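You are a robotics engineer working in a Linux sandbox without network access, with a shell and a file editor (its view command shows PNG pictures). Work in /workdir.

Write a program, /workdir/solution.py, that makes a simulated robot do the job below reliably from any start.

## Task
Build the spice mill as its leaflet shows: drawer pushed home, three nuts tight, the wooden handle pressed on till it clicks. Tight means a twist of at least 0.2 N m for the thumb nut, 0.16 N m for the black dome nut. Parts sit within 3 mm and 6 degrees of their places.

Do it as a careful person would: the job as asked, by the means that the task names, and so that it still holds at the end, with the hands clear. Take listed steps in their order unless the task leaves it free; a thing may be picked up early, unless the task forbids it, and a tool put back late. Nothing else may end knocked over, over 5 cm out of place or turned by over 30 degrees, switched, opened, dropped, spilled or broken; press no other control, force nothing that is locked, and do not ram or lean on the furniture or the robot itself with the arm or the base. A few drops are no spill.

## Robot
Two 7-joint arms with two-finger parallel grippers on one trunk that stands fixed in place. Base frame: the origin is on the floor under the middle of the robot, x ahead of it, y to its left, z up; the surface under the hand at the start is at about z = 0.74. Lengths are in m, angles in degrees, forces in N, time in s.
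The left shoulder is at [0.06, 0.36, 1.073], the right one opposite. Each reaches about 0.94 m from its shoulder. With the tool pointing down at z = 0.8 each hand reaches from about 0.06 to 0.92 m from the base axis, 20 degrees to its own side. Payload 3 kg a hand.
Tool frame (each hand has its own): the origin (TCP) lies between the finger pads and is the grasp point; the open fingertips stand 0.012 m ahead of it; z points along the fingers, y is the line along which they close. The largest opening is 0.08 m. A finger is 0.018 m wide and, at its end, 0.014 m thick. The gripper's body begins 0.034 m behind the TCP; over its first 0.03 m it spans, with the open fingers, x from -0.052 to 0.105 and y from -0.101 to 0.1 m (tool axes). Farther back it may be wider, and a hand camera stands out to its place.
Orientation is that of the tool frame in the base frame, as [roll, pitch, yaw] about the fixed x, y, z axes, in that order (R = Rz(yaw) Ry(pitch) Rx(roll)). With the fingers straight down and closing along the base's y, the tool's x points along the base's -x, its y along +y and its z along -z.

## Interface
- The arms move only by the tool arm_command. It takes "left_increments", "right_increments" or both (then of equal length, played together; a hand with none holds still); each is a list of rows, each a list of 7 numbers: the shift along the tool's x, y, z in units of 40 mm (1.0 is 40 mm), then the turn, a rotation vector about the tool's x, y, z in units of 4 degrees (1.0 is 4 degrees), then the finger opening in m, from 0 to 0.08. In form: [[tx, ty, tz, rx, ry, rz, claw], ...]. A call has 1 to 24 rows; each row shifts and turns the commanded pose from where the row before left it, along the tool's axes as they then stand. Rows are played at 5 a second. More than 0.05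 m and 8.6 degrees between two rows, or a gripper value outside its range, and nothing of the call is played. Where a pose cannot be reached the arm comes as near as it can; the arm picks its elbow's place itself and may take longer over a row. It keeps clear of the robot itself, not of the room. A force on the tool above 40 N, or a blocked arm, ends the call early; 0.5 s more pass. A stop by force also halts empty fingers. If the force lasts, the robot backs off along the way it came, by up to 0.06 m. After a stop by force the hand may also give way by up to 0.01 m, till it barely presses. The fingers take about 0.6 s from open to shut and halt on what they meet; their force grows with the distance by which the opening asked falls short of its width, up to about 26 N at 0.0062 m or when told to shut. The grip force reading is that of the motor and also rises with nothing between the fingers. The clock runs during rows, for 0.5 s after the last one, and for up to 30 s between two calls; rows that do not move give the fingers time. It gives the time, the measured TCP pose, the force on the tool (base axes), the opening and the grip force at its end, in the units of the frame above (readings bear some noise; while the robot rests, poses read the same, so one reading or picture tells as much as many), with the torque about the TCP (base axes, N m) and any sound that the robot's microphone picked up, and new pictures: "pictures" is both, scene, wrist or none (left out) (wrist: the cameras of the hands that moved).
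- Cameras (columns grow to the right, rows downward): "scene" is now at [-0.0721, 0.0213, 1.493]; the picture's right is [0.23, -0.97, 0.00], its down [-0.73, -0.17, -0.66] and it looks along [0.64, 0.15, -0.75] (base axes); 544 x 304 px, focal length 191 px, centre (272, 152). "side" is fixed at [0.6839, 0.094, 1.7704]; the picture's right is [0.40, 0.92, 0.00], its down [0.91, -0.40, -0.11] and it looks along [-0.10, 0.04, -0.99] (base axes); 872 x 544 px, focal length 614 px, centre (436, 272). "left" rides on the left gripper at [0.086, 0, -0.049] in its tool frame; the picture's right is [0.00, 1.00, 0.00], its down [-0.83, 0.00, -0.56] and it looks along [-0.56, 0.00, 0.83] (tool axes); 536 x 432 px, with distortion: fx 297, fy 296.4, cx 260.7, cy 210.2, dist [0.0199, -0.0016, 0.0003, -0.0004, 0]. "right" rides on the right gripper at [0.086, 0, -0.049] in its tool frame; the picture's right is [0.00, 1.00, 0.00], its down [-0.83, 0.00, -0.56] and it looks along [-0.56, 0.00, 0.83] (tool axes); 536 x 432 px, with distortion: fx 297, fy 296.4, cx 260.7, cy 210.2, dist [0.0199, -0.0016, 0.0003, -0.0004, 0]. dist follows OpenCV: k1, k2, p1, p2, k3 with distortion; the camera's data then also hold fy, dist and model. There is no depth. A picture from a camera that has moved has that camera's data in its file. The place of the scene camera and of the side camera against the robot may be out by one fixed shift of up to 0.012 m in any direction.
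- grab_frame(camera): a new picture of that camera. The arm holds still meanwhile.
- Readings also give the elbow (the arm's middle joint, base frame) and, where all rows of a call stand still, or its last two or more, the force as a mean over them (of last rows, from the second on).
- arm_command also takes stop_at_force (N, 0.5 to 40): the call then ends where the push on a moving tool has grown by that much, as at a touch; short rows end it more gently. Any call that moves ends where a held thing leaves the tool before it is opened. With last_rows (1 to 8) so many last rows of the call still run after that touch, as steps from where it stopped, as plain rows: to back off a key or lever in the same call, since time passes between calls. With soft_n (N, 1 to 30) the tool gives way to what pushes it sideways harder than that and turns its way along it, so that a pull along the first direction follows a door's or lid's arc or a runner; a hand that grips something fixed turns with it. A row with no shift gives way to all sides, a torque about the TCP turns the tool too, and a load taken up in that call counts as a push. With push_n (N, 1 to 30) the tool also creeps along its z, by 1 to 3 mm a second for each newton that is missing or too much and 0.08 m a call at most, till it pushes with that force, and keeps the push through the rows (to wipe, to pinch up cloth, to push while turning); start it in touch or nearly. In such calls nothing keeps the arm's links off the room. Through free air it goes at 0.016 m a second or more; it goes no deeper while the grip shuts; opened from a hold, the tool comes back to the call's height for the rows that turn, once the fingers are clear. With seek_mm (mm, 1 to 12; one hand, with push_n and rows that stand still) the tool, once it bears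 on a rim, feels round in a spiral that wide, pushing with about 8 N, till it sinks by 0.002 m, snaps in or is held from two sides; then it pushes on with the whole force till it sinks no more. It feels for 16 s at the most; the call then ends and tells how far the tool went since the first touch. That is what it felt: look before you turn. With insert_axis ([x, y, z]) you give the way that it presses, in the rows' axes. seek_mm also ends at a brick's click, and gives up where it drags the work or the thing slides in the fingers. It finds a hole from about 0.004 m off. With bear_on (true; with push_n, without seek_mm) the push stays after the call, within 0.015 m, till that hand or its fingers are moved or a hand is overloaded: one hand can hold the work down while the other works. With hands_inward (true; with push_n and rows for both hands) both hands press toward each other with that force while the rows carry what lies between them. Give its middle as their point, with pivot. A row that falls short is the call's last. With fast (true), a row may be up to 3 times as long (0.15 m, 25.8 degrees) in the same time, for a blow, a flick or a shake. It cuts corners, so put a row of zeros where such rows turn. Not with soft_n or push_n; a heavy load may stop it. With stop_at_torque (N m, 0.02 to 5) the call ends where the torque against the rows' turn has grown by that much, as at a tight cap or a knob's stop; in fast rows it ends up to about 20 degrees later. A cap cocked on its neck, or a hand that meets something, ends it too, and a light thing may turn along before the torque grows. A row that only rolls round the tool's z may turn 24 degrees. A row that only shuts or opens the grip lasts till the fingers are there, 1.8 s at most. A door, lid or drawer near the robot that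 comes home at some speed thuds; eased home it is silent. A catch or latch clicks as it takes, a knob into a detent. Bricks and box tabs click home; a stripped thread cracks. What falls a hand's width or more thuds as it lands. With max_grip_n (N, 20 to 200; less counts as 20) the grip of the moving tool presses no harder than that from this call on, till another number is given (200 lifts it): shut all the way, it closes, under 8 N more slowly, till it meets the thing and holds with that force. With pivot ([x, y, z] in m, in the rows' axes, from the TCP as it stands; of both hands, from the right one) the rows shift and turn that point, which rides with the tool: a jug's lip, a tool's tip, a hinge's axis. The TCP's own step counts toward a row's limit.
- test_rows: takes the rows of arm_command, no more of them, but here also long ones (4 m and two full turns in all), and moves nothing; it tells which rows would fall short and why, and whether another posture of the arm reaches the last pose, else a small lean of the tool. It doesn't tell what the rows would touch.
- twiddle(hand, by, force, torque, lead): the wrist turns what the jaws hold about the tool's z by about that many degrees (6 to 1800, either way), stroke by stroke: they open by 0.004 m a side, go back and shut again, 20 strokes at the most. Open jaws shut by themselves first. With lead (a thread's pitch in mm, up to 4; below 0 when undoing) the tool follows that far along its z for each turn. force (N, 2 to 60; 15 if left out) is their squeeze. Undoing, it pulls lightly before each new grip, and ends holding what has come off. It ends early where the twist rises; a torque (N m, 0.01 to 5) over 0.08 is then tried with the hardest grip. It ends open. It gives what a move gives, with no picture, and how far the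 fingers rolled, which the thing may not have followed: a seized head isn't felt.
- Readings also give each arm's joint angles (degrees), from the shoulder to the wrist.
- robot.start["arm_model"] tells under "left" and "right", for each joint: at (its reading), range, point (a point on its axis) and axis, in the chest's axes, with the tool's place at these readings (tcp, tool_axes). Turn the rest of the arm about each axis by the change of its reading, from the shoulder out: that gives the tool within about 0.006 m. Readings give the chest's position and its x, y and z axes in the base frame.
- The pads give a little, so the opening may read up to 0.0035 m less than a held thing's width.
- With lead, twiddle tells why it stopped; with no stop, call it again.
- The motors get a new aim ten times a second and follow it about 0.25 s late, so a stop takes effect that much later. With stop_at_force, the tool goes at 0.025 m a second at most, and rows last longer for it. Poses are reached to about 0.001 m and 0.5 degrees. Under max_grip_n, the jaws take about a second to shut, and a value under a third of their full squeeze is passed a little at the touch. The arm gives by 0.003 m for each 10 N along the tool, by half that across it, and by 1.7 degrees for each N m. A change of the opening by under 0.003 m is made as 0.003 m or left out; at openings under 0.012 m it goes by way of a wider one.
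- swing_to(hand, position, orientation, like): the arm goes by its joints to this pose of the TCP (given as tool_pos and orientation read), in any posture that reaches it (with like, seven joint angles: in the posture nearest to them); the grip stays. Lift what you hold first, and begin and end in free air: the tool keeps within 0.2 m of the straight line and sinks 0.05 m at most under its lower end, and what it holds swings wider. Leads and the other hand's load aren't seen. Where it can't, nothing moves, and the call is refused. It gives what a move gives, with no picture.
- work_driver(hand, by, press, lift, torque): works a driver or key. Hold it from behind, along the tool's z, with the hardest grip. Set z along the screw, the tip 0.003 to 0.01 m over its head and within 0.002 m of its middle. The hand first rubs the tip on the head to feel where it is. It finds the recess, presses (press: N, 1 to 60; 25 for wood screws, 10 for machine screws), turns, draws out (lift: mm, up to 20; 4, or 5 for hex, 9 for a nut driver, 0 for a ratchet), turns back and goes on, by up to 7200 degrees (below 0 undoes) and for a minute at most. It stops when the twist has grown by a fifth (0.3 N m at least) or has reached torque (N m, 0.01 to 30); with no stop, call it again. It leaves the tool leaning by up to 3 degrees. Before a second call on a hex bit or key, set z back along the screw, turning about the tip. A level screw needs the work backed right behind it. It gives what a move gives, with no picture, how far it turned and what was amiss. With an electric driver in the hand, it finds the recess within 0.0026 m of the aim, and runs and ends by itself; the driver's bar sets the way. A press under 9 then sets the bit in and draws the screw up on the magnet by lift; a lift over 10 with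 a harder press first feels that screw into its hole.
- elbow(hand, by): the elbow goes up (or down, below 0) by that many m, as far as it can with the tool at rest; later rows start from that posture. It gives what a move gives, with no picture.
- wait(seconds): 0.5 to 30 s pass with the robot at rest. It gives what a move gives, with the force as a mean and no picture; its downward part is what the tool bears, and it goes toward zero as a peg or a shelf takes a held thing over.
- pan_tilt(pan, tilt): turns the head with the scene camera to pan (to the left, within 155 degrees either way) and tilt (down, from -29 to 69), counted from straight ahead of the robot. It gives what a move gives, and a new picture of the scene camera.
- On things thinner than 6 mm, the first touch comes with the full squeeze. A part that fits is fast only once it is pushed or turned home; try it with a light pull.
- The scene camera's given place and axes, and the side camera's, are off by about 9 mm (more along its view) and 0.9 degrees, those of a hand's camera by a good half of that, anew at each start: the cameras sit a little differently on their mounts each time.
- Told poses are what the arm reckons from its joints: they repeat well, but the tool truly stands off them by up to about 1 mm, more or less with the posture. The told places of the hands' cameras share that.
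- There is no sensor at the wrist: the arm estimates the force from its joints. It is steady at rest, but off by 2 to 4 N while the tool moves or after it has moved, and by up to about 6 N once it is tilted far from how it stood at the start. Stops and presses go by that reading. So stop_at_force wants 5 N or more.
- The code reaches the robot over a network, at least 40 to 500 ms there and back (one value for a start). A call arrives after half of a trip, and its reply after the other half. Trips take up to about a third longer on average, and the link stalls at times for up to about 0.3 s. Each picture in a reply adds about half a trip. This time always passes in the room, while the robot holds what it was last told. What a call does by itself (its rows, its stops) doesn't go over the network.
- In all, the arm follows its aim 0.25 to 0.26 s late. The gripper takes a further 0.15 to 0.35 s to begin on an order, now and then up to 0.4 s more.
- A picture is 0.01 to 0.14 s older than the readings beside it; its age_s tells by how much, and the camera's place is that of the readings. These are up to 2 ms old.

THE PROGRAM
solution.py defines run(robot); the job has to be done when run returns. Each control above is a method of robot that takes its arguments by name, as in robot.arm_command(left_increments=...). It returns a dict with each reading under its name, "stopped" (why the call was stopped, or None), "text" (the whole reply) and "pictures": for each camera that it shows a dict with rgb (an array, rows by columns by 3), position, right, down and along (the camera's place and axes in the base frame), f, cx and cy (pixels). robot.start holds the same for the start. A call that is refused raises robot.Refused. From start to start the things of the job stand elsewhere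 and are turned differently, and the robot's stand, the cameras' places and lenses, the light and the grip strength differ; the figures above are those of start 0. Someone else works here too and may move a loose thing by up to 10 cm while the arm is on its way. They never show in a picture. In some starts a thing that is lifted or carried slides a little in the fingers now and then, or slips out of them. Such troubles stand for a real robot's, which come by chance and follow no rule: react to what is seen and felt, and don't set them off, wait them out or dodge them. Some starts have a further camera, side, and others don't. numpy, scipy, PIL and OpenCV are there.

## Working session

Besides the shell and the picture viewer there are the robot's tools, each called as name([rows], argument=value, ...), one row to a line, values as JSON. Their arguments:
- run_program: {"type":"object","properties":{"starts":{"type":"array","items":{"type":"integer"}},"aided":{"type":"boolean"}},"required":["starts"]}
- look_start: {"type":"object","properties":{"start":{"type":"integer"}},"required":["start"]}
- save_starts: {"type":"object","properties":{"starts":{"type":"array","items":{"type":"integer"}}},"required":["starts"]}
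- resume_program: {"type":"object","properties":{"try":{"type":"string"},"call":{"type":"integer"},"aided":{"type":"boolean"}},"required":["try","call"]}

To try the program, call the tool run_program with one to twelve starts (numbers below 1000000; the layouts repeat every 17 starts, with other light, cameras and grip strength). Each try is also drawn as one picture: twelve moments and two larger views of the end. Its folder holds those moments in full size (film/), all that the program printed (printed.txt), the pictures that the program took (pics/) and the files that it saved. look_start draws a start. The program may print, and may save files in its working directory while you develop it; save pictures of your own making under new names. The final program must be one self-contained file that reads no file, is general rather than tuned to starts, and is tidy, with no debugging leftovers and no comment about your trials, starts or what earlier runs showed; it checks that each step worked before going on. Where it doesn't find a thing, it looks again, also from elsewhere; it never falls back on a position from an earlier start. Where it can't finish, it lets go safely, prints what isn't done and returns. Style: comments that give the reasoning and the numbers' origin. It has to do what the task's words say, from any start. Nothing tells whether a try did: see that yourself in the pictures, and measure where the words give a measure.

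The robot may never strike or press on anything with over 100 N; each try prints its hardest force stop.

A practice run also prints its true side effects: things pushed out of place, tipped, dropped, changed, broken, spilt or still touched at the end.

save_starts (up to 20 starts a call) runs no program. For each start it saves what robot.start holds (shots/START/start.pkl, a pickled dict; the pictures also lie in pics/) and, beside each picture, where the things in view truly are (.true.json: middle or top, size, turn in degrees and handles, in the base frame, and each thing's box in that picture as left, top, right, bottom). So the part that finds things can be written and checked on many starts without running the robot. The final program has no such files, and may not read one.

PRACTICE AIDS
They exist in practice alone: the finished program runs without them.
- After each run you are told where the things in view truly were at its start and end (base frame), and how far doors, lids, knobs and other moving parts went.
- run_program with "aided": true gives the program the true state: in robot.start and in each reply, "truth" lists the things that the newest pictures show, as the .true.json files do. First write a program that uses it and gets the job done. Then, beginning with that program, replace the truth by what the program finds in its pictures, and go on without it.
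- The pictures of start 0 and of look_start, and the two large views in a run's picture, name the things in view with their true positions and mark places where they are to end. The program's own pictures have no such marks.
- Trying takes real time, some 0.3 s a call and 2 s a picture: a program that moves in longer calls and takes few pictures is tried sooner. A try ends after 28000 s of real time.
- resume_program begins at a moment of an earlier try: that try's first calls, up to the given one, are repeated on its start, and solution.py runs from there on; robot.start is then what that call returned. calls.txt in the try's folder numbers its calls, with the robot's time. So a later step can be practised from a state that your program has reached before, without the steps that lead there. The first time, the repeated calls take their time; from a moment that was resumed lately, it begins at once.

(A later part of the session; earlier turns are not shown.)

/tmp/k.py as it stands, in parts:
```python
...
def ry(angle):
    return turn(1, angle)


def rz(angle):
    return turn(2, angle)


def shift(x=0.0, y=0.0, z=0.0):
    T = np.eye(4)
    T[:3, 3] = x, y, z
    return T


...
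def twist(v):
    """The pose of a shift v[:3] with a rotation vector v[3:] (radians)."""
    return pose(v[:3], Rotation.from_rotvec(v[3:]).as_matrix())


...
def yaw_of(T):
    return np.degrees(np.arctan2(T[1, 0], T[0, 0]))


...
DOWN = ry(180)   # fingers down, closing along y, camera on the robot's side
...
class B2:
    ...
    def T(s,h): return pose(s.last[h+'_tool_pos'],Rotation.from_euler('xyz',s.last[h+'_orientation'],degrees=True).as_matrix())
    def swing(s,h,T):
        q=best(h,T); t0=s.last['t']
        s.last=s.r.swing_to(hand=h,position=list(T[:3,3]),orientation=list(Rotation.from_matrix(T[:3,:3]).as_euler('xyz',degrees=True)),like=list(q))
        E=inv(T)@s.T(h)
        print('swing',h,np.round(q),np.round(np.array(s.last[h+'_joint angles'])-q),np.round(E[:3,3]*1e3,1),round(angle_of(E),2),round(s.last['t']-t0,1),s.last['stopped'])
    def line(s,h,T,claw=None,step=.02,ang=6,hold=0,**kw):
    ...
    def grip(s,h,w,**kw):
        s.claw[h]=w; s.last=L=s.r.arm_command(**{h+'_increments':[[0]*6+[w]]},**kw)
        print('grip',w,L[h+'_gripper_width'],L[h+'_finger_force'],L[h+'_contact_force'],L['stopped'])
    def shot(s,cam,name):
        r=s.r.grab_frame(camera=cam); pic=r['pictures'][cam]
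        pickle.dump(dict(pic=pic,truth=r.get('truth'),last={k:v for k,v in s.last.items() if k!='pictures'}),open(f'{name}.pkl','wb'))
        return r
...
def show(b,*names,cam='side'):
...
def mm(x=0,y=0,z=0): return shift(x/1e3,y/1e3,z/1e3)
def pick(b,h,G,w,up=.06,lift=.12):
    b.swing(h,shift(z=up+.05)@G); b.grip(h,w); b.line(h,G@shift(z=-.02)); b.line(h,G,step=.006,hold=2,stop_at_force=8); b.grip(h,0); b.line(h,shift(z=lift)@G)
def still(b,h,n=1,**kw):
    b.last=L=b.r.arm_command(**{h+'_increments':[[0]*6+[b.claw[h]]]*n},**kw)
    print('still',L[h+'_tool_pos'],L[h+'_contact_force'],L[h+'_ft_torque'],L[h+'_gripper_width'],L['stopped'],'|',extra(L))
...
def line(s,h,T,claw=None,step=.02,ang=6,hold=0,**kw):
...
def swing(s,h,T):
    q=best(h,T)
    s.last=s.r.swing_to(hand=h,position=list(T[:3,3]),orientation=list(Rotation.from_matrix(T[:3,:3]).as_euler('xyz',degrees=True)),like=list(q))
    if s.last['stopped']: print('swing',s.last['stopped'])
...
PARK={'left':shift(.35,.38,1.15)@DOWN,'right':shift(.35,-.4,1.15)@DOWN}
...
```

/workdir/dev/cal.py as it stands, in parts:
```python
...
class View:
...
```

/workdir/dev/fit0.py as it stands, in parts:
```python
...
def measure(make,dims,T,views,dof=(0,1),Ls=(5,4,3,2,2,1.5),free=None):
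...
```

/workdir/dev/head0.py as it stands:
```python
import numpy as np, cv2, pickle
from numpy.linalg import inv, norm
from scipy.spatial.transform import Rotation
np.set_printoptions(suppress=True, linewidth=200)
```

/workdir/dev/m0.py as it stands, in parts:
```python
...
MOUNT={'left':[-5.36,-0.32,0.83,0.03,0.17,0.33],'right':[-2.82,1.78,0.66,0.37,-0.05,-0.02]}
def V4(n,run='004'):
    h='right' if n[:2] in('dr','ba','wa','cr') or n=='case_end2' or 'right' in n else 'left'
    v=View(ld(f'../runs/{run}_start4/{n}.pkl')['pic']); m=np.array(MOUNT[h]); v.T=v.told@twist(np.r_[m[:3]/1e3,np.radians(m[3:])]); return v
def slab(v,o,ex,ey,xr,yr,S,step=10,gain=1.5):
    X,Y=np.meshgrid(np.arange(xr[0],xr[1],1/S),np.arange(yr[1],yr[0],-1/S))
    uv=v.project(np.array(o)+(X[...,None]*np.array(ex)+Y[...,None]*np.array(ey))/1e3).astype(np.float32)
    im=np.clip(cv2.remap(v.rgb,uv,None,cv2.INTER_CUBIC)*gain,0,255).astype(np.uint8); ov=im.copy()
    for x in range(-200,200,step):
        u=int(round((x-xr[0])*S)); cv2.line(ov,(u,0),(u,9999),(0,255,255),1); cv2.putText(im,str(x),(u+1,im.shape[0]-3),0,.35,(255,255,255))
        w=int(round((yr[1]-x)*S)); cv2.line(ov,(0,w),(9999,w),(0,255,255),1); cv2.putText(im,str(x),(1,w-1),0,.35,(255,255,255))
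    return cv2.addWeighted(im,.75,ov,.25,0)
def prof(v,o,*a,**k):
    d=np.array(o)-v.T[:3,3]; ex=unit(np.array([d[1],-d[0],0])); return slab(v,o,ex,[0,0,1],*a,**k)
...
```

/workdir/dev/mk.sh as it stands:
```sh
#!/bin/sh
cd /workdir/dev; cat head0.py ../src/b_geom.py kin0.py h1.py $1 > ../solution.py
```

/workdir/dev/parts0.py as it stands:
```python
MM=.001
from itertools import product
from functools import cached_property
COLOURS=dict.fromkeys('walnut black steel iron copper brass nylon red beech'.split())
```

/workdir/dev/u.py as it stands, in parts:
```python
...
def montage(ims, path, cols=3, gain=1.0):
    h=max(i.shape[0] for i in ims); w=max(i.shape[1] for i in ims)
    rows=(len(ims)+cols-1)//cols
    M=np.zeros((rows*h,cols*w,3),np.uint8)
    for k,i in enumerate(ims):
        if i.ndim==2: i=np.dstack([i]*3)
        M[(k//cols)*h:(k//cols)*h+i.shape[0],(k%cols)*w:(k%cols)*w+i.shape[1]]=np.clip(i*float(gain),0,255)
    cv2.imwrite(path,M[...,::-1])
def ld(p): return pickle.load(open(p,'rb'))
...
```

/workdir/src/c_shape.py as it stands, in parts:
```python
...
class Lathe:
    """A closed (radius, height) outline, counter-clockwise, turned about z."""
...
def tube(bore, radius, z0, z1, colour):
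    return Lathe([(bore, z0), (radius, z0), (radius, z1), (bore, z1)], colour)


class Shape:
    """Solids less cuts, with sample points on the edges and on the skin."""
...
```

```bash
cd /workdir/dev
cat m1.py | head -40; cat > m2.py <<'EOF'
from m0 import *
import cal; cal.PO=0
def V(n,run='011'): 
    v=View(ld(f'../runs/{run}_start4/{n}.pkl')['pic']); m=np.array(MOUNT['right' if n[:2] in('wa','cr') else 'left']); v.T=v.told@twist(np.r_[m[:3]/1e3,np.radians(m[3:])]); return v
montage([prof(V('dn_a'),[.67,.403,.74],(-25,25),(-15,35),8,5),prof(V('co_a'),[.724,.456,.74],(-25,25),(-15,35),8,5),prof(V('dn1','013'),[.4895,.030,.889],(-25,25),(-15,35),8,5),
  slab(V('hd0'),[.702,.099,.753],[0,-1,0],[1,0,0],(-25,25),(-25,25),8,5),prof(V('hd1'),[.702,.099,.74],(-25,25),(-15,35),8,5),prof(V('co0','012'),[.4895,.029,.902],(-25,25),(-15,35),8,5)],'../pics/a.png',3)
EOF
python m2.py
```

```text
from fit0 import *
def case(L,W,h,top0,bl,bw,bh,wl,ww,op,px,pr,ph,sr,rr,rd,hr):
    return Shape([Box((-L,L),(-W,W),(top0,h)),Box((-bl,bl),(-bw,bw),(0,bh)),Box((-wl,wl),(-ww,ww),(bh,top0))]+[Lathe([(0,h),(pr,h),(pr,ph),(sr,ph),(sr,123),(sr-1.5,125),(0,125)],at=shift(s*px*MM)) for s in(1,-1)],
      [Box((-40,90),(-op,op),(bh,top0)),rod(rr,rd,h),rod(hr,50,rd)],step=3)
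def ring(R,r,h): return Shape([tube(r,R,0,h,None)])
def hopper(n,nh,R,h0,h,ri,hi,r2,h2): return Shape([Lathe([(23.5,0),(n,0),(n,nh),(R,h0),(R,h),(ri,h),(ri,hi),(r2,h2),(r2,13)])],step=3)
def nut(R,h,h0,n,b): return Shape([Lathe([(b,0),(n,0),(n,h0),(R,h0),(R,h),(b,h)])])
def bar(L,W,h,hx,r,rc): return Shape([Box((-L,L),(-W,W),(0,h))],[rod(rc,0,h)]+[rod(r,0,h,at=shift(s*hx*MM)) for s in(1,-1)])
def washer(R,r,h): return Shape([tube(r,R,0,h,None)])
def drawer(x0,x1,x2,w,h,t,fw,fh,k0,k1,kr,nr,kz,tf): return Shape([Box((x0,x1),(-w,w),(0,h)),Box((x1,x2),(-fw,fw),(0,fh)),Lathe([(0,x2),(nr,x2),(nr,k0),(kr,k0),(kr,k1),(0,k1)],at=shift(z=kz*MM)@ry(90))],[Box((x0+t,x1-tf),(t-w,w-t),(3,h))],step=3)
def crank(a,h,s,L,w,z0,z1,px,pr,ph): return Shape([Box((-a,a),(-a,a),(0,h)),Box((a,L),(-w,w),(z0,z1)),rod(pr,z1,ph,at=shift(px*MM))],[Box((-s,s),(-s,s),(0,h))])
def handle(r,h0,R,h1,h2,r3,b): return Shape([Lathe([(b,0),(r,0),(r,h0),(R,h1),(R,h2),(R-1.2,h2+3),(r3,35.3),(0,36),(0,14),(b,14)])])
P=lambda x,y,a=0,z=.74: shift(x,y,z)@rz(a)
V=lambda *n:[V4(x) if not x.startswith('cal') and x!='sp_low' else V4(x,'005') for x in n]
ims=[]
ims+=measure(case,dict(L=78,W=55,h=64,top0=50,bl=78,bw=55,bh=12,wl=70,ww=48,op=28,px=64,pr=6.2,ph=103,sr=3,rr=23.7,rd=58,hr=4.5),P(.484,.02,-120),V('case_top','case_side','case_end','case_end2'),(0,1,5))
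ims+=measure(ring,dict(R=23,r=17,h=22),P(.623,.046),V('ring_top','ring_side'))
ims+=measure(hopper,dict(n=28.5,nh=13,R=46,h0=38,h=40,ri=42.5,hi=38,r2=22,h2=17),P(.569,.223),V('hop_top','hop_side','sp_side'))
ims+=measure(nut,dict(R=13.4,h=15,h0=4,n=8,b=3.3),P(.642,.329),V('tn_top','tn_side'))
ims+=measure(bar,dict(L=76,W=11,h=8,hx=64,r=4,rc=5),P(.616,-.161,-81,.754),V('bar_top','bar_side'),(0,1,5))
ims+=measure(washer,dict(R=13,r=4.7,h=4),P(.725,-.115,0,.754),V('wa_side','cr_top'))[:1]
ims+=measure(drawer,dict(x0=-64.5,x1=40,x2=46,w=27,h=35,t=3.5,fw=28,fh=36,k0=55,k1=64.5,kr=7.5,nr=4,kz=18,tf=4),P(.44,-.174,-59),V('dr_top','dr_side'),(0,1,5),free='x0 x1 x2 w h t fw fh k0 kr nr kz tf'.split())
ims+=measure(crank,dict(a=12,h=10,s=3.5,L=91,w=8,z0=0,z1=5,px=84,pr=3,ph=22),P(.784,-.188,-120)@shift(-.0395),V('cr_side','cr_top'),(0,1,5))
ims+=measure(handle,dict(r=9,h0=19,R=14,h1=23,h2=31,r3=9,b=3.2),P(.702,.098,118,.753)@ry(78)@shift(z=-.018),V('hd_side','hd_side2'),(0,1,2,3,4,5))
montage(ims,'../pics/a.png',5)
```

View /workdir/pics/a.png

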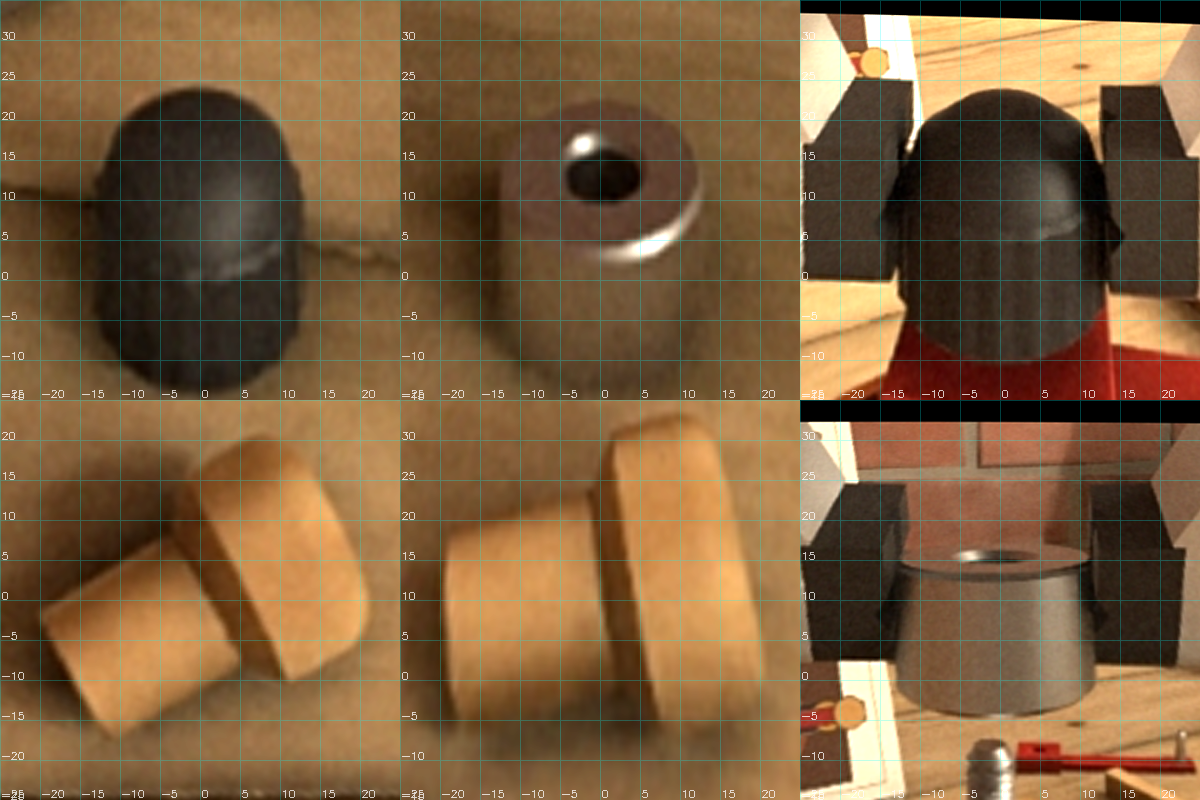

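```bash
cd /workdir/dev; cat > m2.py <<'EOF'
from fit0 import *
def V(n,run='011'): 
    v=View(ld(f'../runs/{run}_start4/{n}.pkl')['pic']); m=np.array(MOUNT['right' if n[:2] in('wa','cr') else 'left']); v.T=v.told@twist(np.r_[m[:3]/1e3,np.radians(m[3:])]); return v
def handle(r,h0,R,h1,h2,r3,h3,r4,h4,b): return Shape([Lathe([(b,0),(r,0),(r,h0),(R,h1),(R,h2),(r3,h3),(r4,h4),(0,36),(0,14),(b,14)])])
def collar(R,r,h): return Shape([tube(r,R,0,h,None)])
def dome(R,h0,r1,r2,h2,r3,h3): return Shape([Lathe([(3,0),(R,0),(R,h0),(r1,h0+.5),(r2,h2),(r3,h3),(3.5,21.6),(0,22),(0,10),(3,10)])])
P=lambda x,y,a=0,z=.74: shift(x,y,z)@rz(a)
ims=measure(handle,dict(r=9.2,h0=20,R=14,h1=22,h2=30,r3=12.5,h3=33,r4=8,h4=35.3,b=3.2),P(.702,.099,-60,.753)@ry(78)@shift(z=-.018),[V(f'hd{i}') for i in range(4)]+[V4('hd_side'),V4('hd_side2')],(0,1,2,3,4,5),free='r h0 R h1 h2 r3 r4 b'.split())
ims+=measure(collar,dict(R=12.3,r=4.5,h=16),P(.724,.456),[V('co_a'),V('co_b')])
ims+=measure(dome,dict(R=12.8,h0=12,r1=12,r2=10.8,h2=16.5,r3=7.5,h3=20),P(.67,.403),[V('dn_a'),V('dn_b'),V('co_a'),V('co_b')],free='R h0 r2 r3'.split())
montage(ims,'../pics/a.png',4)
EOF
python m2.py
```

```text
handle [693.9 114.2 747.9] -60.0 77.7 {'r': 8.99, 'h0': 18.5, 'R': 13.92, 'h1': 22.65, 'h2': 30.83, 'r3': 13.48, 'h3': 33.0, 'r4': 11.16, 'h4': 35.3, 'b': 2.78} 0.22
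collar [721.4 455.8 740. ] 0.0 0.0 {'R': 11.78, 'r': 4.13, 'h': 16.04} 0.2
dome [668.9 402.9 740. ] 0.0 0.0 {'R': 12.66, 'h0': 12.14, 'r1': 12.0, 'r2': 11.47, 'h2': 16.5, 'r3': 6.35, 'h3': 20.0} 0.22
```

View /workdir/pics/a.png

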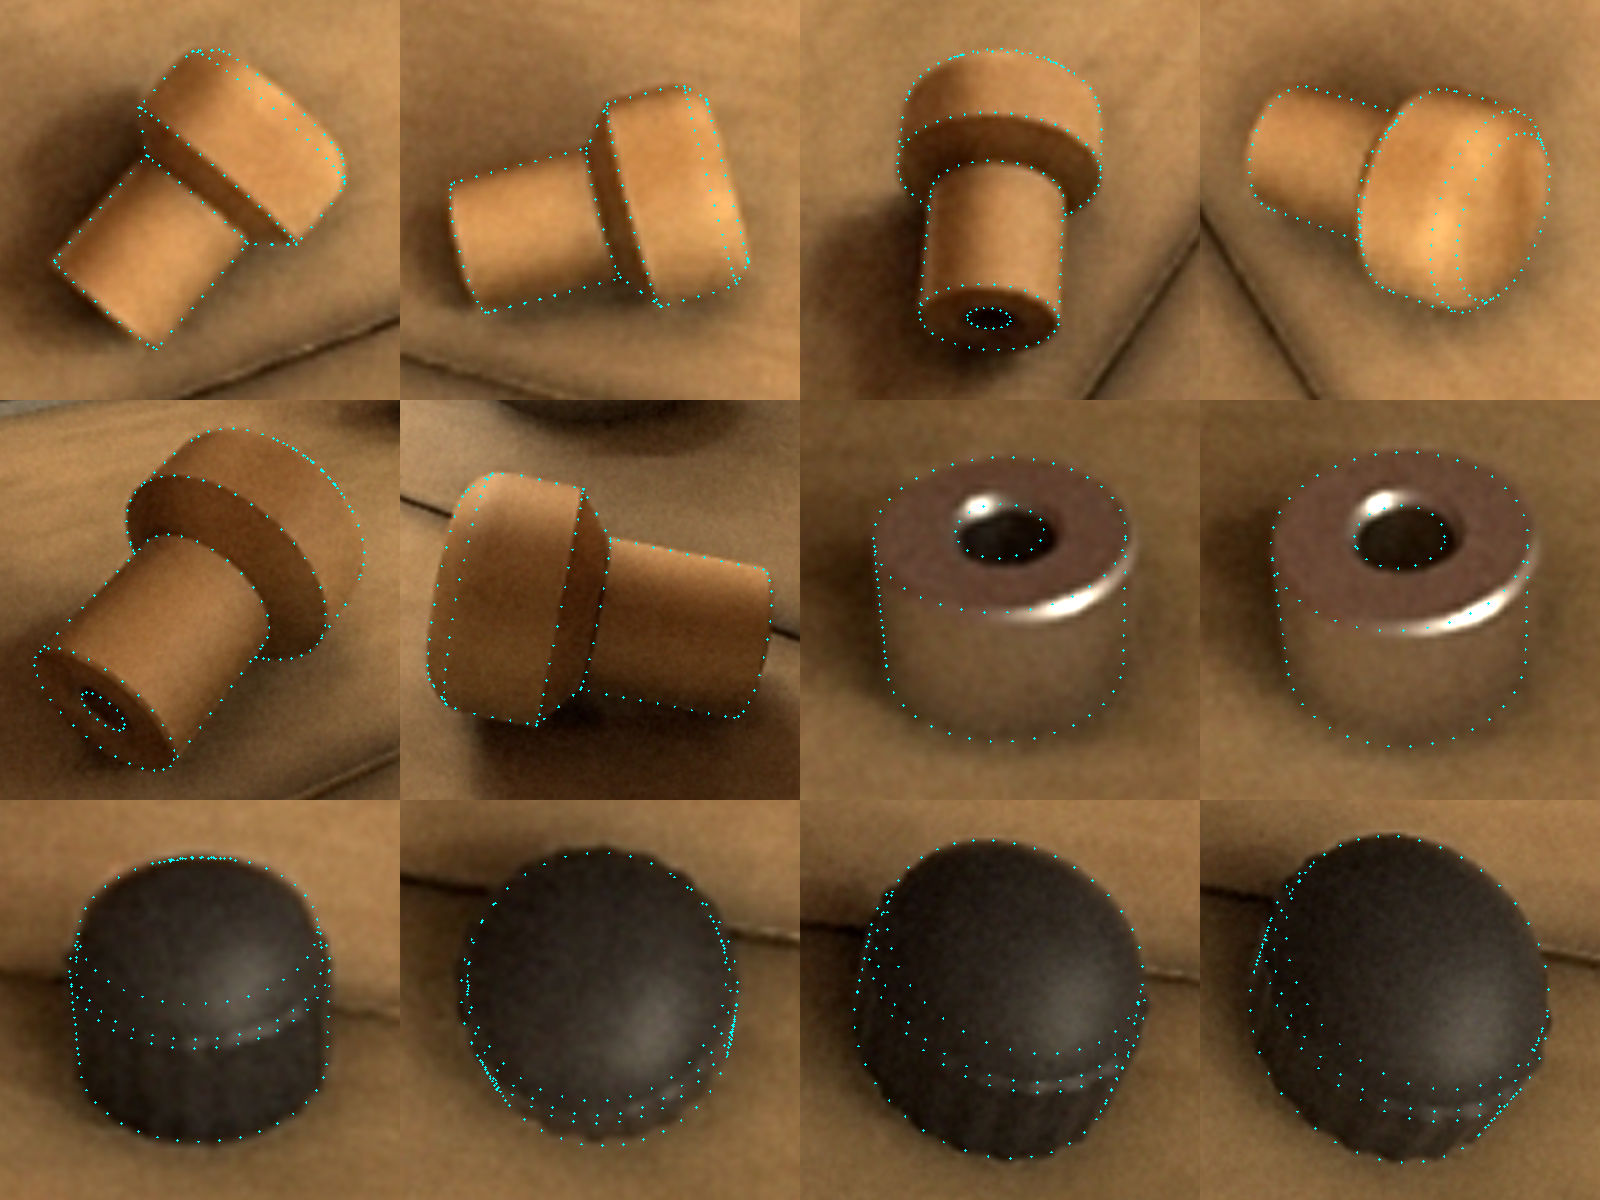

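```bash
cd /workdir/dev
cat > t13.py <<'EOF'
def run(robot):
    b=B2(robot); h='left'; b.claw[h]=.04; b.claw['right']=.02; r=show(b); C=P('mill case')
    b.grip(h,0); b.line(h,b.T(h)@rz(-9),ang=3,hold=2); b.grip(h,.04); b.line(h,mm(z=70)@b.T(h)); b.swing(h,PARK[h]); show(b,'black dome nut','red crank','mill spindle')
    h='right'; b.line(h,b.T(h)@mm(z=-80)); show(b,'black dome nut','red crank','mill spindle'); b.swing(h,PARK[h])
    H=shift(.6939,.1132,.7488)@rz(-60)@ry(77.55); g=mm(z=27)@ry(-52.55)@DOWN@mm(z=-2.5)
    print('HANDLE'); pick(b,h,H@g,.045,lift=.2); show(b,'wooden crank handle'); b.shot(h,'ha0')
    K=P('red crank'); K=shift(*K[:2,3],.74)@rz(yaw_of(K))@mm(44,0,137)
    G=shift(*K[:3,3])@rz(70)@g
    b.swing(h,mm(z=80)@G); b.line(h,mm(z=24)@G,hold=2); b.shot(h,'ha1'); show(b,'wooden crank handle','red crank')
    b.line(h,mm(z=-5)@G,step=.002,stop_at_force=6,hold=1); show(b,'wooden crank handle','red crank'); b.shot(h,'ha2')
    b.grip(h,.045); b.line(h,b.T(h)@mm(z=-50)); show(b,'wooden crank handle','red crank'); b.shot(h,'ha3')
    G=shift(*K[:3,3])@rz(-30)@mm(z=48)@DOWN
    b.line(h,mm(z=60)@b.T(h)); b.swing(h,mm(z=60)@G); b.grip(h,0); b.line(h,mm(z=20)@G)
    for f in (6,10,15,20,25):
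        b.line(h,mm(z=-12)@G,step=.002,stop_at_force=f); show(b,'wooden crank handle','red crank')
        if 'click' in b.last['text']: break
        b.line(h,mm(z=15)@G)
    b.line(h,mm(z=40)@G); show(b,'wooden crank handle','red crank'); b.shot(h,'ha4')
EOF
./mk.sh t13.py
```

```text
(no output)
```

resume_program(try="014_start4", call=240, aided=true)

```text
start 4: the program ran to its end; ended at 873 s after 51 calls; force stops 0; side effects: none; picture: runs/016_start4/film.png
truly, at the start (base frame, m): mill case middle [0.484, 0.02, 0.802], turned -120.0 degrees; mill drawer middle [0.44, -0.174, 0.758], turned -59.0 degrees; grinding ring middle [0.623, 0.046, 0.751], turned -143.0 degrees; mill spindle middle [0.445, 0.212, 0.792], turned -26.0 degrees; copper hopper middle [0.569, 0.223, 0.76], turned -116.0 degrees; bridge bar middle [0.616, -0.161, 0.758], turned -81.0 degrees; nylon washer middle [0.725, -0.115, 0.756], turned -81.0 degrees; steel collar middle [0.724, 0.455, 0.748], turned -14.0 degrees; red crank middle [0.784, -0.188, 0.751], turned -120.0 degrees; thumb nut middle [0.642, 0.329, 0.747], turned -89.0 degrees; thumb nut middle [0.75, 0.015, 0.747], turned -37.0 degrees; black dome nut middle [0.67, 0.402, 0.751], turned -59.0 degrees; wooden crank handle middle [0.702, 0.098, 0.753], turned 118.0 degrees; spindle holder middle [0.505, 0.35, 0.749], turned -90.0 degrees; brass post middle [0.5, -0.319, 0.787], turned -90.0 degrees; mill parts rest middle [0.67, -0.153, 0.747], turned -81.0 degrees
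truly, at the end (base frame, m): mill case middle [0.489, 0.03, 0.802], turned -120.0 degrees; mill drawer middle [0.474, 0.003, 0.77], turned -120.0 degrees; grinding ring middle [0.489, 0.029, 0.807], turned -119.0 degrees; mill spindle middle [0.49, 0.03, 0.843], turned -32.0 degrees; copper hopper middle [0.489, 0.029, 0.824], turned -55.0 degrees; bridge bar middle [0.49, 0.03, 0.849], turned -120.0 degrees; nylon washer middle [0.49, 0.03, 0.855], turned -120.0 degrees; steel collar middle [0.49, 0.03, 0.865], turned -115.0 degrees; red crank middle [0.469, -0.002, 0.883], turned -123.0 degrees; thumb nut middle [0.642, 0.329, 0.747], turned -89.0 degrees; thumb nut middle [0.458, -0.025, 0.86], turned -19.0 degrees; black dome nut middle [0.49, 0.03, 0.894], turned -142.0 degrees; wooden crank handle middle [0.445, -0.039, 0.896], turned -113.0 degrees; mill parts rest middle [0.67, -0.153, 0.747], turned -81.0 degrees; brass post middle [0.5, -0.319, 0.787], turned -90.0 degrees; brass post middle [0.5, -0.363, 0.787], turned -90.0 degrees
anged by as much as was asked; the commanded pose now lies on the row's line, as far along as the tool got
   TRUE red crank [0.468, -0.005, 0.882] -123.0 4 in case [ 40.8  -0.7 142. ]
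   TRUE wooden crank handle [0.444, -0.042, 0.892] -110.0 2 in case [ 84.9  -3.  152. ]
grip 0.045 0.0445 0.0 [-2.5, 3.3, 1.0] None
   TRUE red crank [0.469, -0.003, 0.883] -123.0 2 in case [ 38.6  -0.8 143. ]
   TRUE wooden crank handle [0.445, -0.04, 0.895] -111.0 2 in case [ 82.6  -3.1 155. ]
grip 0 0.0 32.1 [0.0, 1.0, 0.7] None
line [-0.1 -0.3 10.4] [-0.2, -0.3, 3.0] [-0.15, -0.06, -0.14] 0.0 | stopped in row 14 (right hand): the force on the tool changed by as much as was asked; the commanded pose now lies on the row's line, as far along as the tool got
   TRUE red crank [0.468, -0.004, 0.882] -123.0 4 in case [ 39.9  -1.2 142. ]
   TRUE wooden crank handle [0.444, -0.041, 0.892] -111.0 1 in case [ 84.   -3.5 152. ]
line [ 0.4  0.3 10.2] [-1.9, -1.6, 1.8] [0.07, -0.05, -0.02] 0.0 | stopped in row 12 (right hand): the force on the tool changed by as much as was asked; the commanded pose now lies on the row's line, as far along as the tool got
   TRUE red crank [0.468, -0.003, 0.882] -123.0 4 in case [ 39.1  -1.7 142. ]
   TRUE wooden crank handle [0.445, -0.04, 0.892] -112.0 1 in case [ 82.6  -3.1 152. ]
line [ 0.  -0.2 10.4] [-1.3, -0.1, 1.2] [-0.07, -0.11, 0.01] 0.0 | stopped in row 13 (right hand): the force on the tool changed by as much as was asked; the commanded pose now lies on the row's line, as far along as the tool got
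   TRUE red crank [0.468, -0.003, 0.882] -123.0 4 in case [ 39.1  -1.7 142. ]
   TRUE wooden crank handle [0.445, -0.04, 0.893] -113.0 1 in case [ 82.6  -3.1 153. ]
line [ 0.1  0.3 10.1] [-3.1, 0.3, 1.9] [-0.18, -0.29, 0.01] 0.0 | stopped in row 14 (right hand): the force on the tool changed by as much as was asked; the commanded pose now lies on the row's line, as far along as the tool got
   TRUE red crank [0.469, -0.003, 0.882] -123.0 4 in case [ 38.6  -0.8 142. ]
   TRUE wooden crank handle [0.445, -0.04, 0.893] -113.0 1 in case [ 82.6  -3.1 153. ]
line [ 0.6 -0.6  9.6] [-7.0, -6.7, 22.7] [0.01, 0.15, -0.02] 0.0 | 
   TRUE red crank [0.469, -0.002, 0.882] -123.0 4 in case [ 37.7  -1.3 142. ]
   TRUE wooden crank handle [0.445, -0.039, 0.892] -113.0 1 in case [ 81.8  -3.6 152. ]
   TRUE red crank [0.469, -0.002, 0.883] -123.0 1 in case [ 37.7  -1.3 143. ]
   TRUE wooden crank handle [0.445, -0.039, 0.896] -113.0 1 in case [ 81.8  -3.6 156. ]
```

```bash
cd /workdir/dev; head -22 ../runs/016_start4/printed.txt | cut -c1-250; grep -i -n "click\|sound" ../runs/016_start4/printed.txt | head; python -c "
from u import *
montage([ld(f'../runs/016_start4/ha{n}.pkl')['pic']['rgb'][::-1,::-1] for n in range(5)],'../pics/a.png',3,1.5); print(ld('../runs/016_start4/ha2.pkl')['last']['text']);print(ld('../runs/016_start4/ha2.pkl')['last'].keys())"
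```

```text
grip 0 0.025 42.2 [-0.8, -0.6, -1.0] None
grip 0.04 0.04 0.1 [0.7, -0.3, -1.0] None
   TRUE mill spindle [0.489, 0.03, 0.843] -31.0 0 in case [  0.   0. 103.]
   TRUE red crank [0.469, -0.004, 0.883] -122.0 1 in case [ 39.4  -0.3 143. ]
   TRUE black dome nut [0.489, 0.03, 0.894] -141.0 0 in case [  0.   0. 154.]
   TRUE mill spindle [0.489, 0.03, 0.843] -31.0 0 in case [  0.   0. 103.]
   TRUE red crank [0.469, -0.004, 0.883] -122.0 1 in case [ 39.4  -0.3 143. ]
   TRUE black dome nut [0.489, 0.03, 0.894] -141.0 0 in case [  0.   0. 154.]
HANDLE
grip 0.045 0.0445 0.1 [-2.4, 1.9, 1.5] None
line [-0.4 -0.3 -0.9] [-1.3, 1.6, 0.9] [-0.45, -0.1, 0.03] 0.0445 | 
grip 0 0.0266 41.6 [-0.9, 0.9, 1.2] None
   TRUE wooden crank handle [0.702, 0.098, 0.953] 120.0 78 in case [-165.4  150.5  213. ]
   TRUE red crank [0.469, -0.004, 0.883] -122.0 1 in case [ 39.4  -0.3 143. ]
   TRUE wooden crank handle [0.446, -0.042, 0.918] -110.0 2 in case [ 83.9  -1.2 178. ]
line [-0.4  0.3  2.4] [-2.2, 3.6, 2.1] [-0.48, -0.44, -0.08] 0.0266 | stopped in row 16 (right hand): the force on the tool changed by as much as was asked; the commanded pose now lies on the row's line, as far along as the tool got
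   TRUE red crank [0.468, -0.005, 0.882] -123.0 4 in case [ 40.8  -0.7 142. ]
   TRUE wooden crank handle [0.444, -0.042, 0.892] -110.0 2 in case [ 84.9  -3.  152. ]
grip 0.045 0.0445 0.0 [-2.5, 3.3, 1.0] None
   TRUE red crank [0.469, -0.003, 0.883] -123.0 2 in case [ 38.6  -0.8 143. ]
   TRUE wooden crank handle [0.445, -0.04, 0.895] -111.0 2 in case [ 82.6  -3.1 155. ]
grip 0 0.0 32.1 [0.0, 1.0, 0.7] None
t: 824.6
left_tool_pos: [0.3499, 0.3804, 1.1498]
left_orientation: [-180.0, 0.1, -179.8]
left_contact_force: [-1.7, 0.8, 0.0]
left_ft_torque: [0.01, -0.23, -0.16]
left_gripper_width: 0.04
left_finger_force: 0.1
left_joint angles: [-5.5, -50.2, 1.1, 149.7, 0.9, 80.4, -4.8]
left_elbow: [-0.1291, 0.3399, 1.3389]
right_tool_pos: [0.4446, -0.0429, 0.9029]
right_orientation: [-179.4, 52.5, -109.6]
right_contact_force: [-2.2, 3.6, 2.1]
right_ft_torque: [-0.48, -0.44, -0.08]
right_gripper_width: 0.0266
right_finger_force: 42.0
right_joint angles: [19.4, 5.4, 17.1, 144.8, 122.4, 29.6, -149.5]
right_elbow: [0.1539, -0.3011, 1.3799]
right joints allow a turn about the tool's z of: [270.0, -60.0]
chest position: [0.0, -0.0, 1.0732]
chest axes: [[1.0, 0.0, 0.0], [0.0, 1.0, 0.0], [0.0, 0.0, 1.0]]
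head pan, tilt: [-0.4, 48.7]
stops so far: 1, the hardest at 40 N
stopped in row 16 (right hand): the force on the tool changed by as much as was asked; the commanded pose now lies on the row's line, as far along as the tool got
dict_keys(['stopped', 'text', 't', 'left_tool_pos', 'left_orientation', 'left_contact_force', 'left_ft_torque', 'left_gripper_width', 'left_finger_force', 'left_joint angles', 'left_elbow', 'right_tool_pos', 'right_orientation', 'right_contact_force', 'right_ft_torque', 'right_gripper_width', 'right_finger_force', 'right_joint angles', 'right_elbow', "right joints allow a turn about the tool's z of", 'chest position', 'chest axes', 'head pan, tilt', 'stops so far', 'stopped in row 16 (right hand)', 'truth'])
```

View /workdir/pics/a.png

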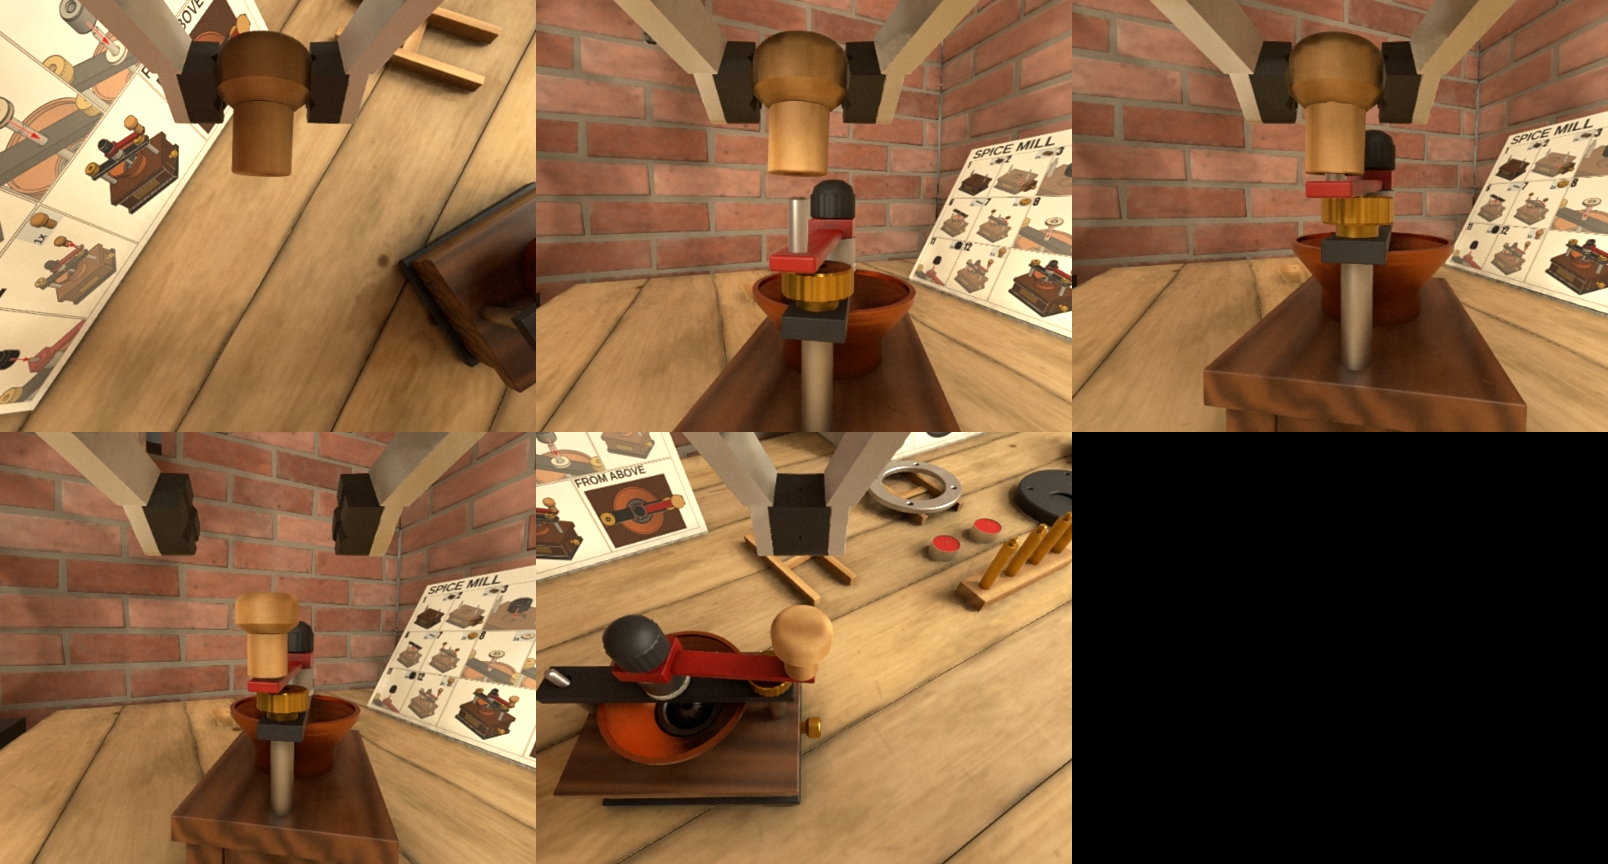

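```bash
cd /workdir/dev; tail -1 ../runs/016_start4/calls.txt; cat > t14.py <<'EOF'
def run(robot):
    b=B2(robot); h='right'; b.claw[h]=0; b.claw['left']=.04; r=show(b); C=P('mill case')
    G=shift(.4443,-.0405,.74)@rz(-30)@mm(z=182)@DOWN
    b.line(h,mm(z=10)@G,hold=2)
    for f in (20,25,30):
        still(b,h,15,push_n=f); show(b,'wooden crank handle','red crank')
        if 'click' in b.last['text']: break
    b.line(h,mm(z=10)@G)
    b.line(h,mm(z=-20)@G,step=.002,stop_at_force=36); show(b,'wooden crank handle','red crank')
    b.line(h,mm(z=40)@G); show(b,'wooden crank handle','red crank')
    b.swing(h,shift(.445,-.04,.74)@rz(-120)@mm(45,0,190)@ry(60)@rz(180)@DOWN); b.shot(h,'ha4')
EOF
./mk.sh t14.py
```

```text
291 872.1 s grab_frame
```

resume_program(try="016_start4", call=291, aided=true)

```text
start 4: the program ran to its end; ended at 903 s after 15 calls; force stops 1, the hardest at 44 N; side effects: none; picture: runs/017_start4/film.png
truly, at the start (base frame, m): mill case middle [0.484, 0.02, 0.802], turned -120.0 degrees; mill drawer middle [0.44, -0.174, 0.758], turned -59.0 degrees; grinding ring middle [0.623, 0.046, 0.751], turned -143.0 degrees; mill spindle middle [0.445, 0.212, 0.792], turned -26.0 degrees; copper hopper middle [0.569, 0.223, 0.76], turned -116.0 degrees; bridge bar middle [0.616, -0.161, 0.758], turned -81.0 degrees; nylon washer middle [0.725, -0.115, 0.756], turned -81.0 degrees; steel collar middle [0.724, 0.455, 0.748], turned -14.0 degrees; red crank middle [0.784, -0.188, 0.751], turned -120.0 degrees; thumb nut middle [0.642, 0.329, 0.747], turned -89.0 degrees; thumb nut middle [0.75, 0.015, 0.747], turned -37.0 degrees; black dome nut middle [0.67, 0.402, 0.751], turned -59.0 degrees; wooden crank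 handle middle [0.702, 0.098, 0.753], turned 118.0 degrees; spindle holder middle [0.505, 0.35, 0.749], turned -90.0 degrees; brass post middle [0.5, -0.319, 0.787], turned -90.0 degrees; mill parts rest middle [0.67, -0.153, 0.747], turned -81.0 degrees
truly, at the end (base frame, m): mill case middle [0.49, 0.03, 0.802], turned -120.0 degrees; mill drawer middle [0.475, 0.003, 0.77], turned -119.0 degrees; grinding ring middle [0.489, 0.029, 0.807], turned -119.0 degrees; mill spindle middle [0.49, 0.03, 0.843], turned -33.0 degrees; copper hopper middle [0.489, 0.029, 0.824], turned -55.0 degrees; bridge bar middle [0.49, 0.03, 0.849], turned -120.0 degrees; nylon washer middle [0.49, 0.03, 0.855], turned -120.0 degrees; steel collar middle [0.491, 0.031, 0.865], turned -114.0 degrees; red crank middle [0.47, -0.002, 0.883], turned -122.0 degrees; thumb nut middle [0.642, 0.329, 0.747], turned -89.0 degrees; thumb nut middle [0.459, -0.025, 0.86], turned -19.0 degrees; black dome nut middle [0.49, 0.03, 0.894], turned -142.0 degrees; wooden crank handle middle [0.446, -0.039, 0.894], turned -113.0 degrees; brass post middle [0.5, -0.319, 0.787], turned -90.0 degrees; mill parts rest middle [0.67, -0.153, 0.747], turned -81.0 degrees; brass post middle [0.5, -0.363, 0.787], turned -90.0 degrees
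still [0.4446, -0.0405, 0.9224] [-6.7, -3.0, 18.9] [0.09, -0.06, -0.17] 0.0 None | 
   TRUE red crank [0.469, -0.002, 0.882] -123.0 4 in case [ 37.7  -1.3 142. ]
   TRUE wooden crank handle [0.446, -0.039, 0.892] -113.0 1 in case [ 81.3  -2.7 152. ]
still [0.4448, -0.0406, 0.9222] [-5.9, -4.4, 25.0] [0.04, -0.13, -0.16] 0.0 None | 
   TRUE red crank [0.47, -0.002, 0.882] -122.0 4 in case [ 37.2  -0.5 142. ]
   TRUE wooden crank handle [0.446, -0.039, 0.891] -113.0 3 in case [ 81.3  -2.7 151. ]
still [0.4448, -0.041, 0.9214] [-7.5, -8.1, 29.2] [0.06, -0.1, -0.2] 0.0 None | 
   TRUE red crank [0.47, -0.002, 0.882] -122.0 4 in case [ 37.7  -1.3 142. ]
   TRUE wooden crank handle [0.446, -0.039, 0.891] -113.0 3 in case [ 81.8  -3.6 151. ]
line [ 0.9 -0.7 19.9] [-5.0, -4.8, 6.9] [-0.12, -0.11, -0.05] 0.0 | stopped in row 8 (right hand): the force on the tool passed its limit at 44 N (the readings are from after the stop); the commanded pose is now the measured one
   TRUE red crank [0.47, -0.002, 0.882] -122.0 4 in case [ 37.7  -1.3 142. ]
   TRUE wooden crank handle [0.446, -0.039, 0.891] -113.0 4 in case [ 81.8  -3.6 151. ]
   TRUE red crank [0.47, -0.002, 0.883] -122.0 1 in case [ 37.7  -1.3 143. ]
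   TRUE wooden crank handle [0.446, -0.039, 0.894] -113.0 1 in case [ 81.8  -3.6 154. ]
```

```bash
cd /workdir/dev; tail -16 ../runs/017_start4/calls.txt | tr '\n' ';'; ls ../runs/017_start4; python -c "
from u import *
import cv2
a=ld(f'../runs/017_start4/ha4.pkl')['pic']['rgb'][::-1,::-1]; b=ld(f'../runs/016_start4/ha3.pkl')['pic']['rgb'][::-1,::-1]
montage([cv2.resize(x[100:330,170:370],None,fx=3,fy=3,interpolation=cv2.INTER_CUBIC) for x in (a,b)],'../pics/a.png',2,1.5)"
```

```text
291 872.1 s grab_frame;292 872.8 s grab_frame;293 874.8 s arm_command;294 878.8 s arm_command;295 879.2 s grab_frame;296 883.4 s arm_command;297 883.9 s grab_frame;298 888.0 s arm_command;299 888.5 s grab_frame;300 890.0 s arm_command;301 892.6 s arm_command;302 893.0 s grab_frame;303 894.8 s arm_command;304 895.2 s grab_frame;305 901.9 s swing_to;306 902.4 s grab_frame;calls.txt
film
film.png
ha4.pkl
pics
printed.txt
solution.py
```

View /workdir/pics/a.png

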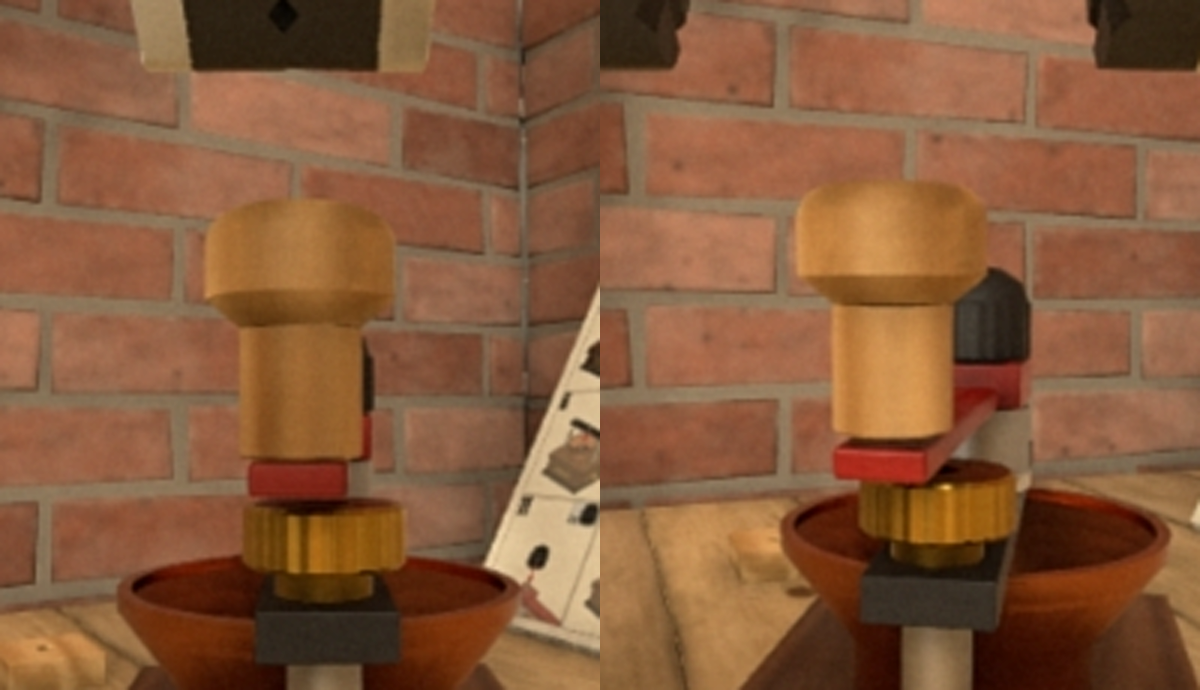

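```bash
cd /workdir/dev; cat >> h1.py <<'EOF'
class Spy:
    def __init__(s,r): s.r=r; s.start=r.start; s.seen=set(r.start); s.n=0
    def __getattr__(s,k):
        def f(**kw):
            L=getattr(s.r,k)(**kw); s.n+=1
            for key in L:
                if key not in s.seen and not key.startswith('stopped'): print('NEWKEY',s.n,k,key,L[key] if key!='truth' else ''); s.seen.add(key)
            for l in L['text'].split('\n'):
                if any(w in l for w in('click','sound','heard','thud','crack')): print('SOUND',s.n,k,l)
            return L
        return f
EOF
cat > t14.py <<'EOF'
def run(robot):
    robot=Spy(robot); b=B2(robot); h='right'; b.claw[h]=0; b.claw['left']=.04; r=show(b); C=P('mill case')
    G=shift(.4443,-.0405,.74)@rz(-30)@mm(z=182)@DOWN
    b.line(h,mm(z=10)@G,hold=2)
    for f in (20,25,30):
        still(b,h,15,push_n=f); show(b,'wooden crank handle','red crank'); b.line(h,mm(z=10)@G);  show(b,'wooden crank handle')
    b.line(h,mm(z=-20)@G,step=.002,stop_at_force=33); show(b,'wooden crank handle','red crank')
    b.line(h,mm(z=20)@G); b.grip(h,.045); b.line(h,mm(z=-12)@G); b.grip(h,0)
    for k in range(8):
        b.line(h,mm(z=2)@b.T(h),step=.001,hold=3,pictures='none'); show(b,'wooden crank handle','red crank')
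EOF
./mk.sh t14.py
```

```text
(no output)
```

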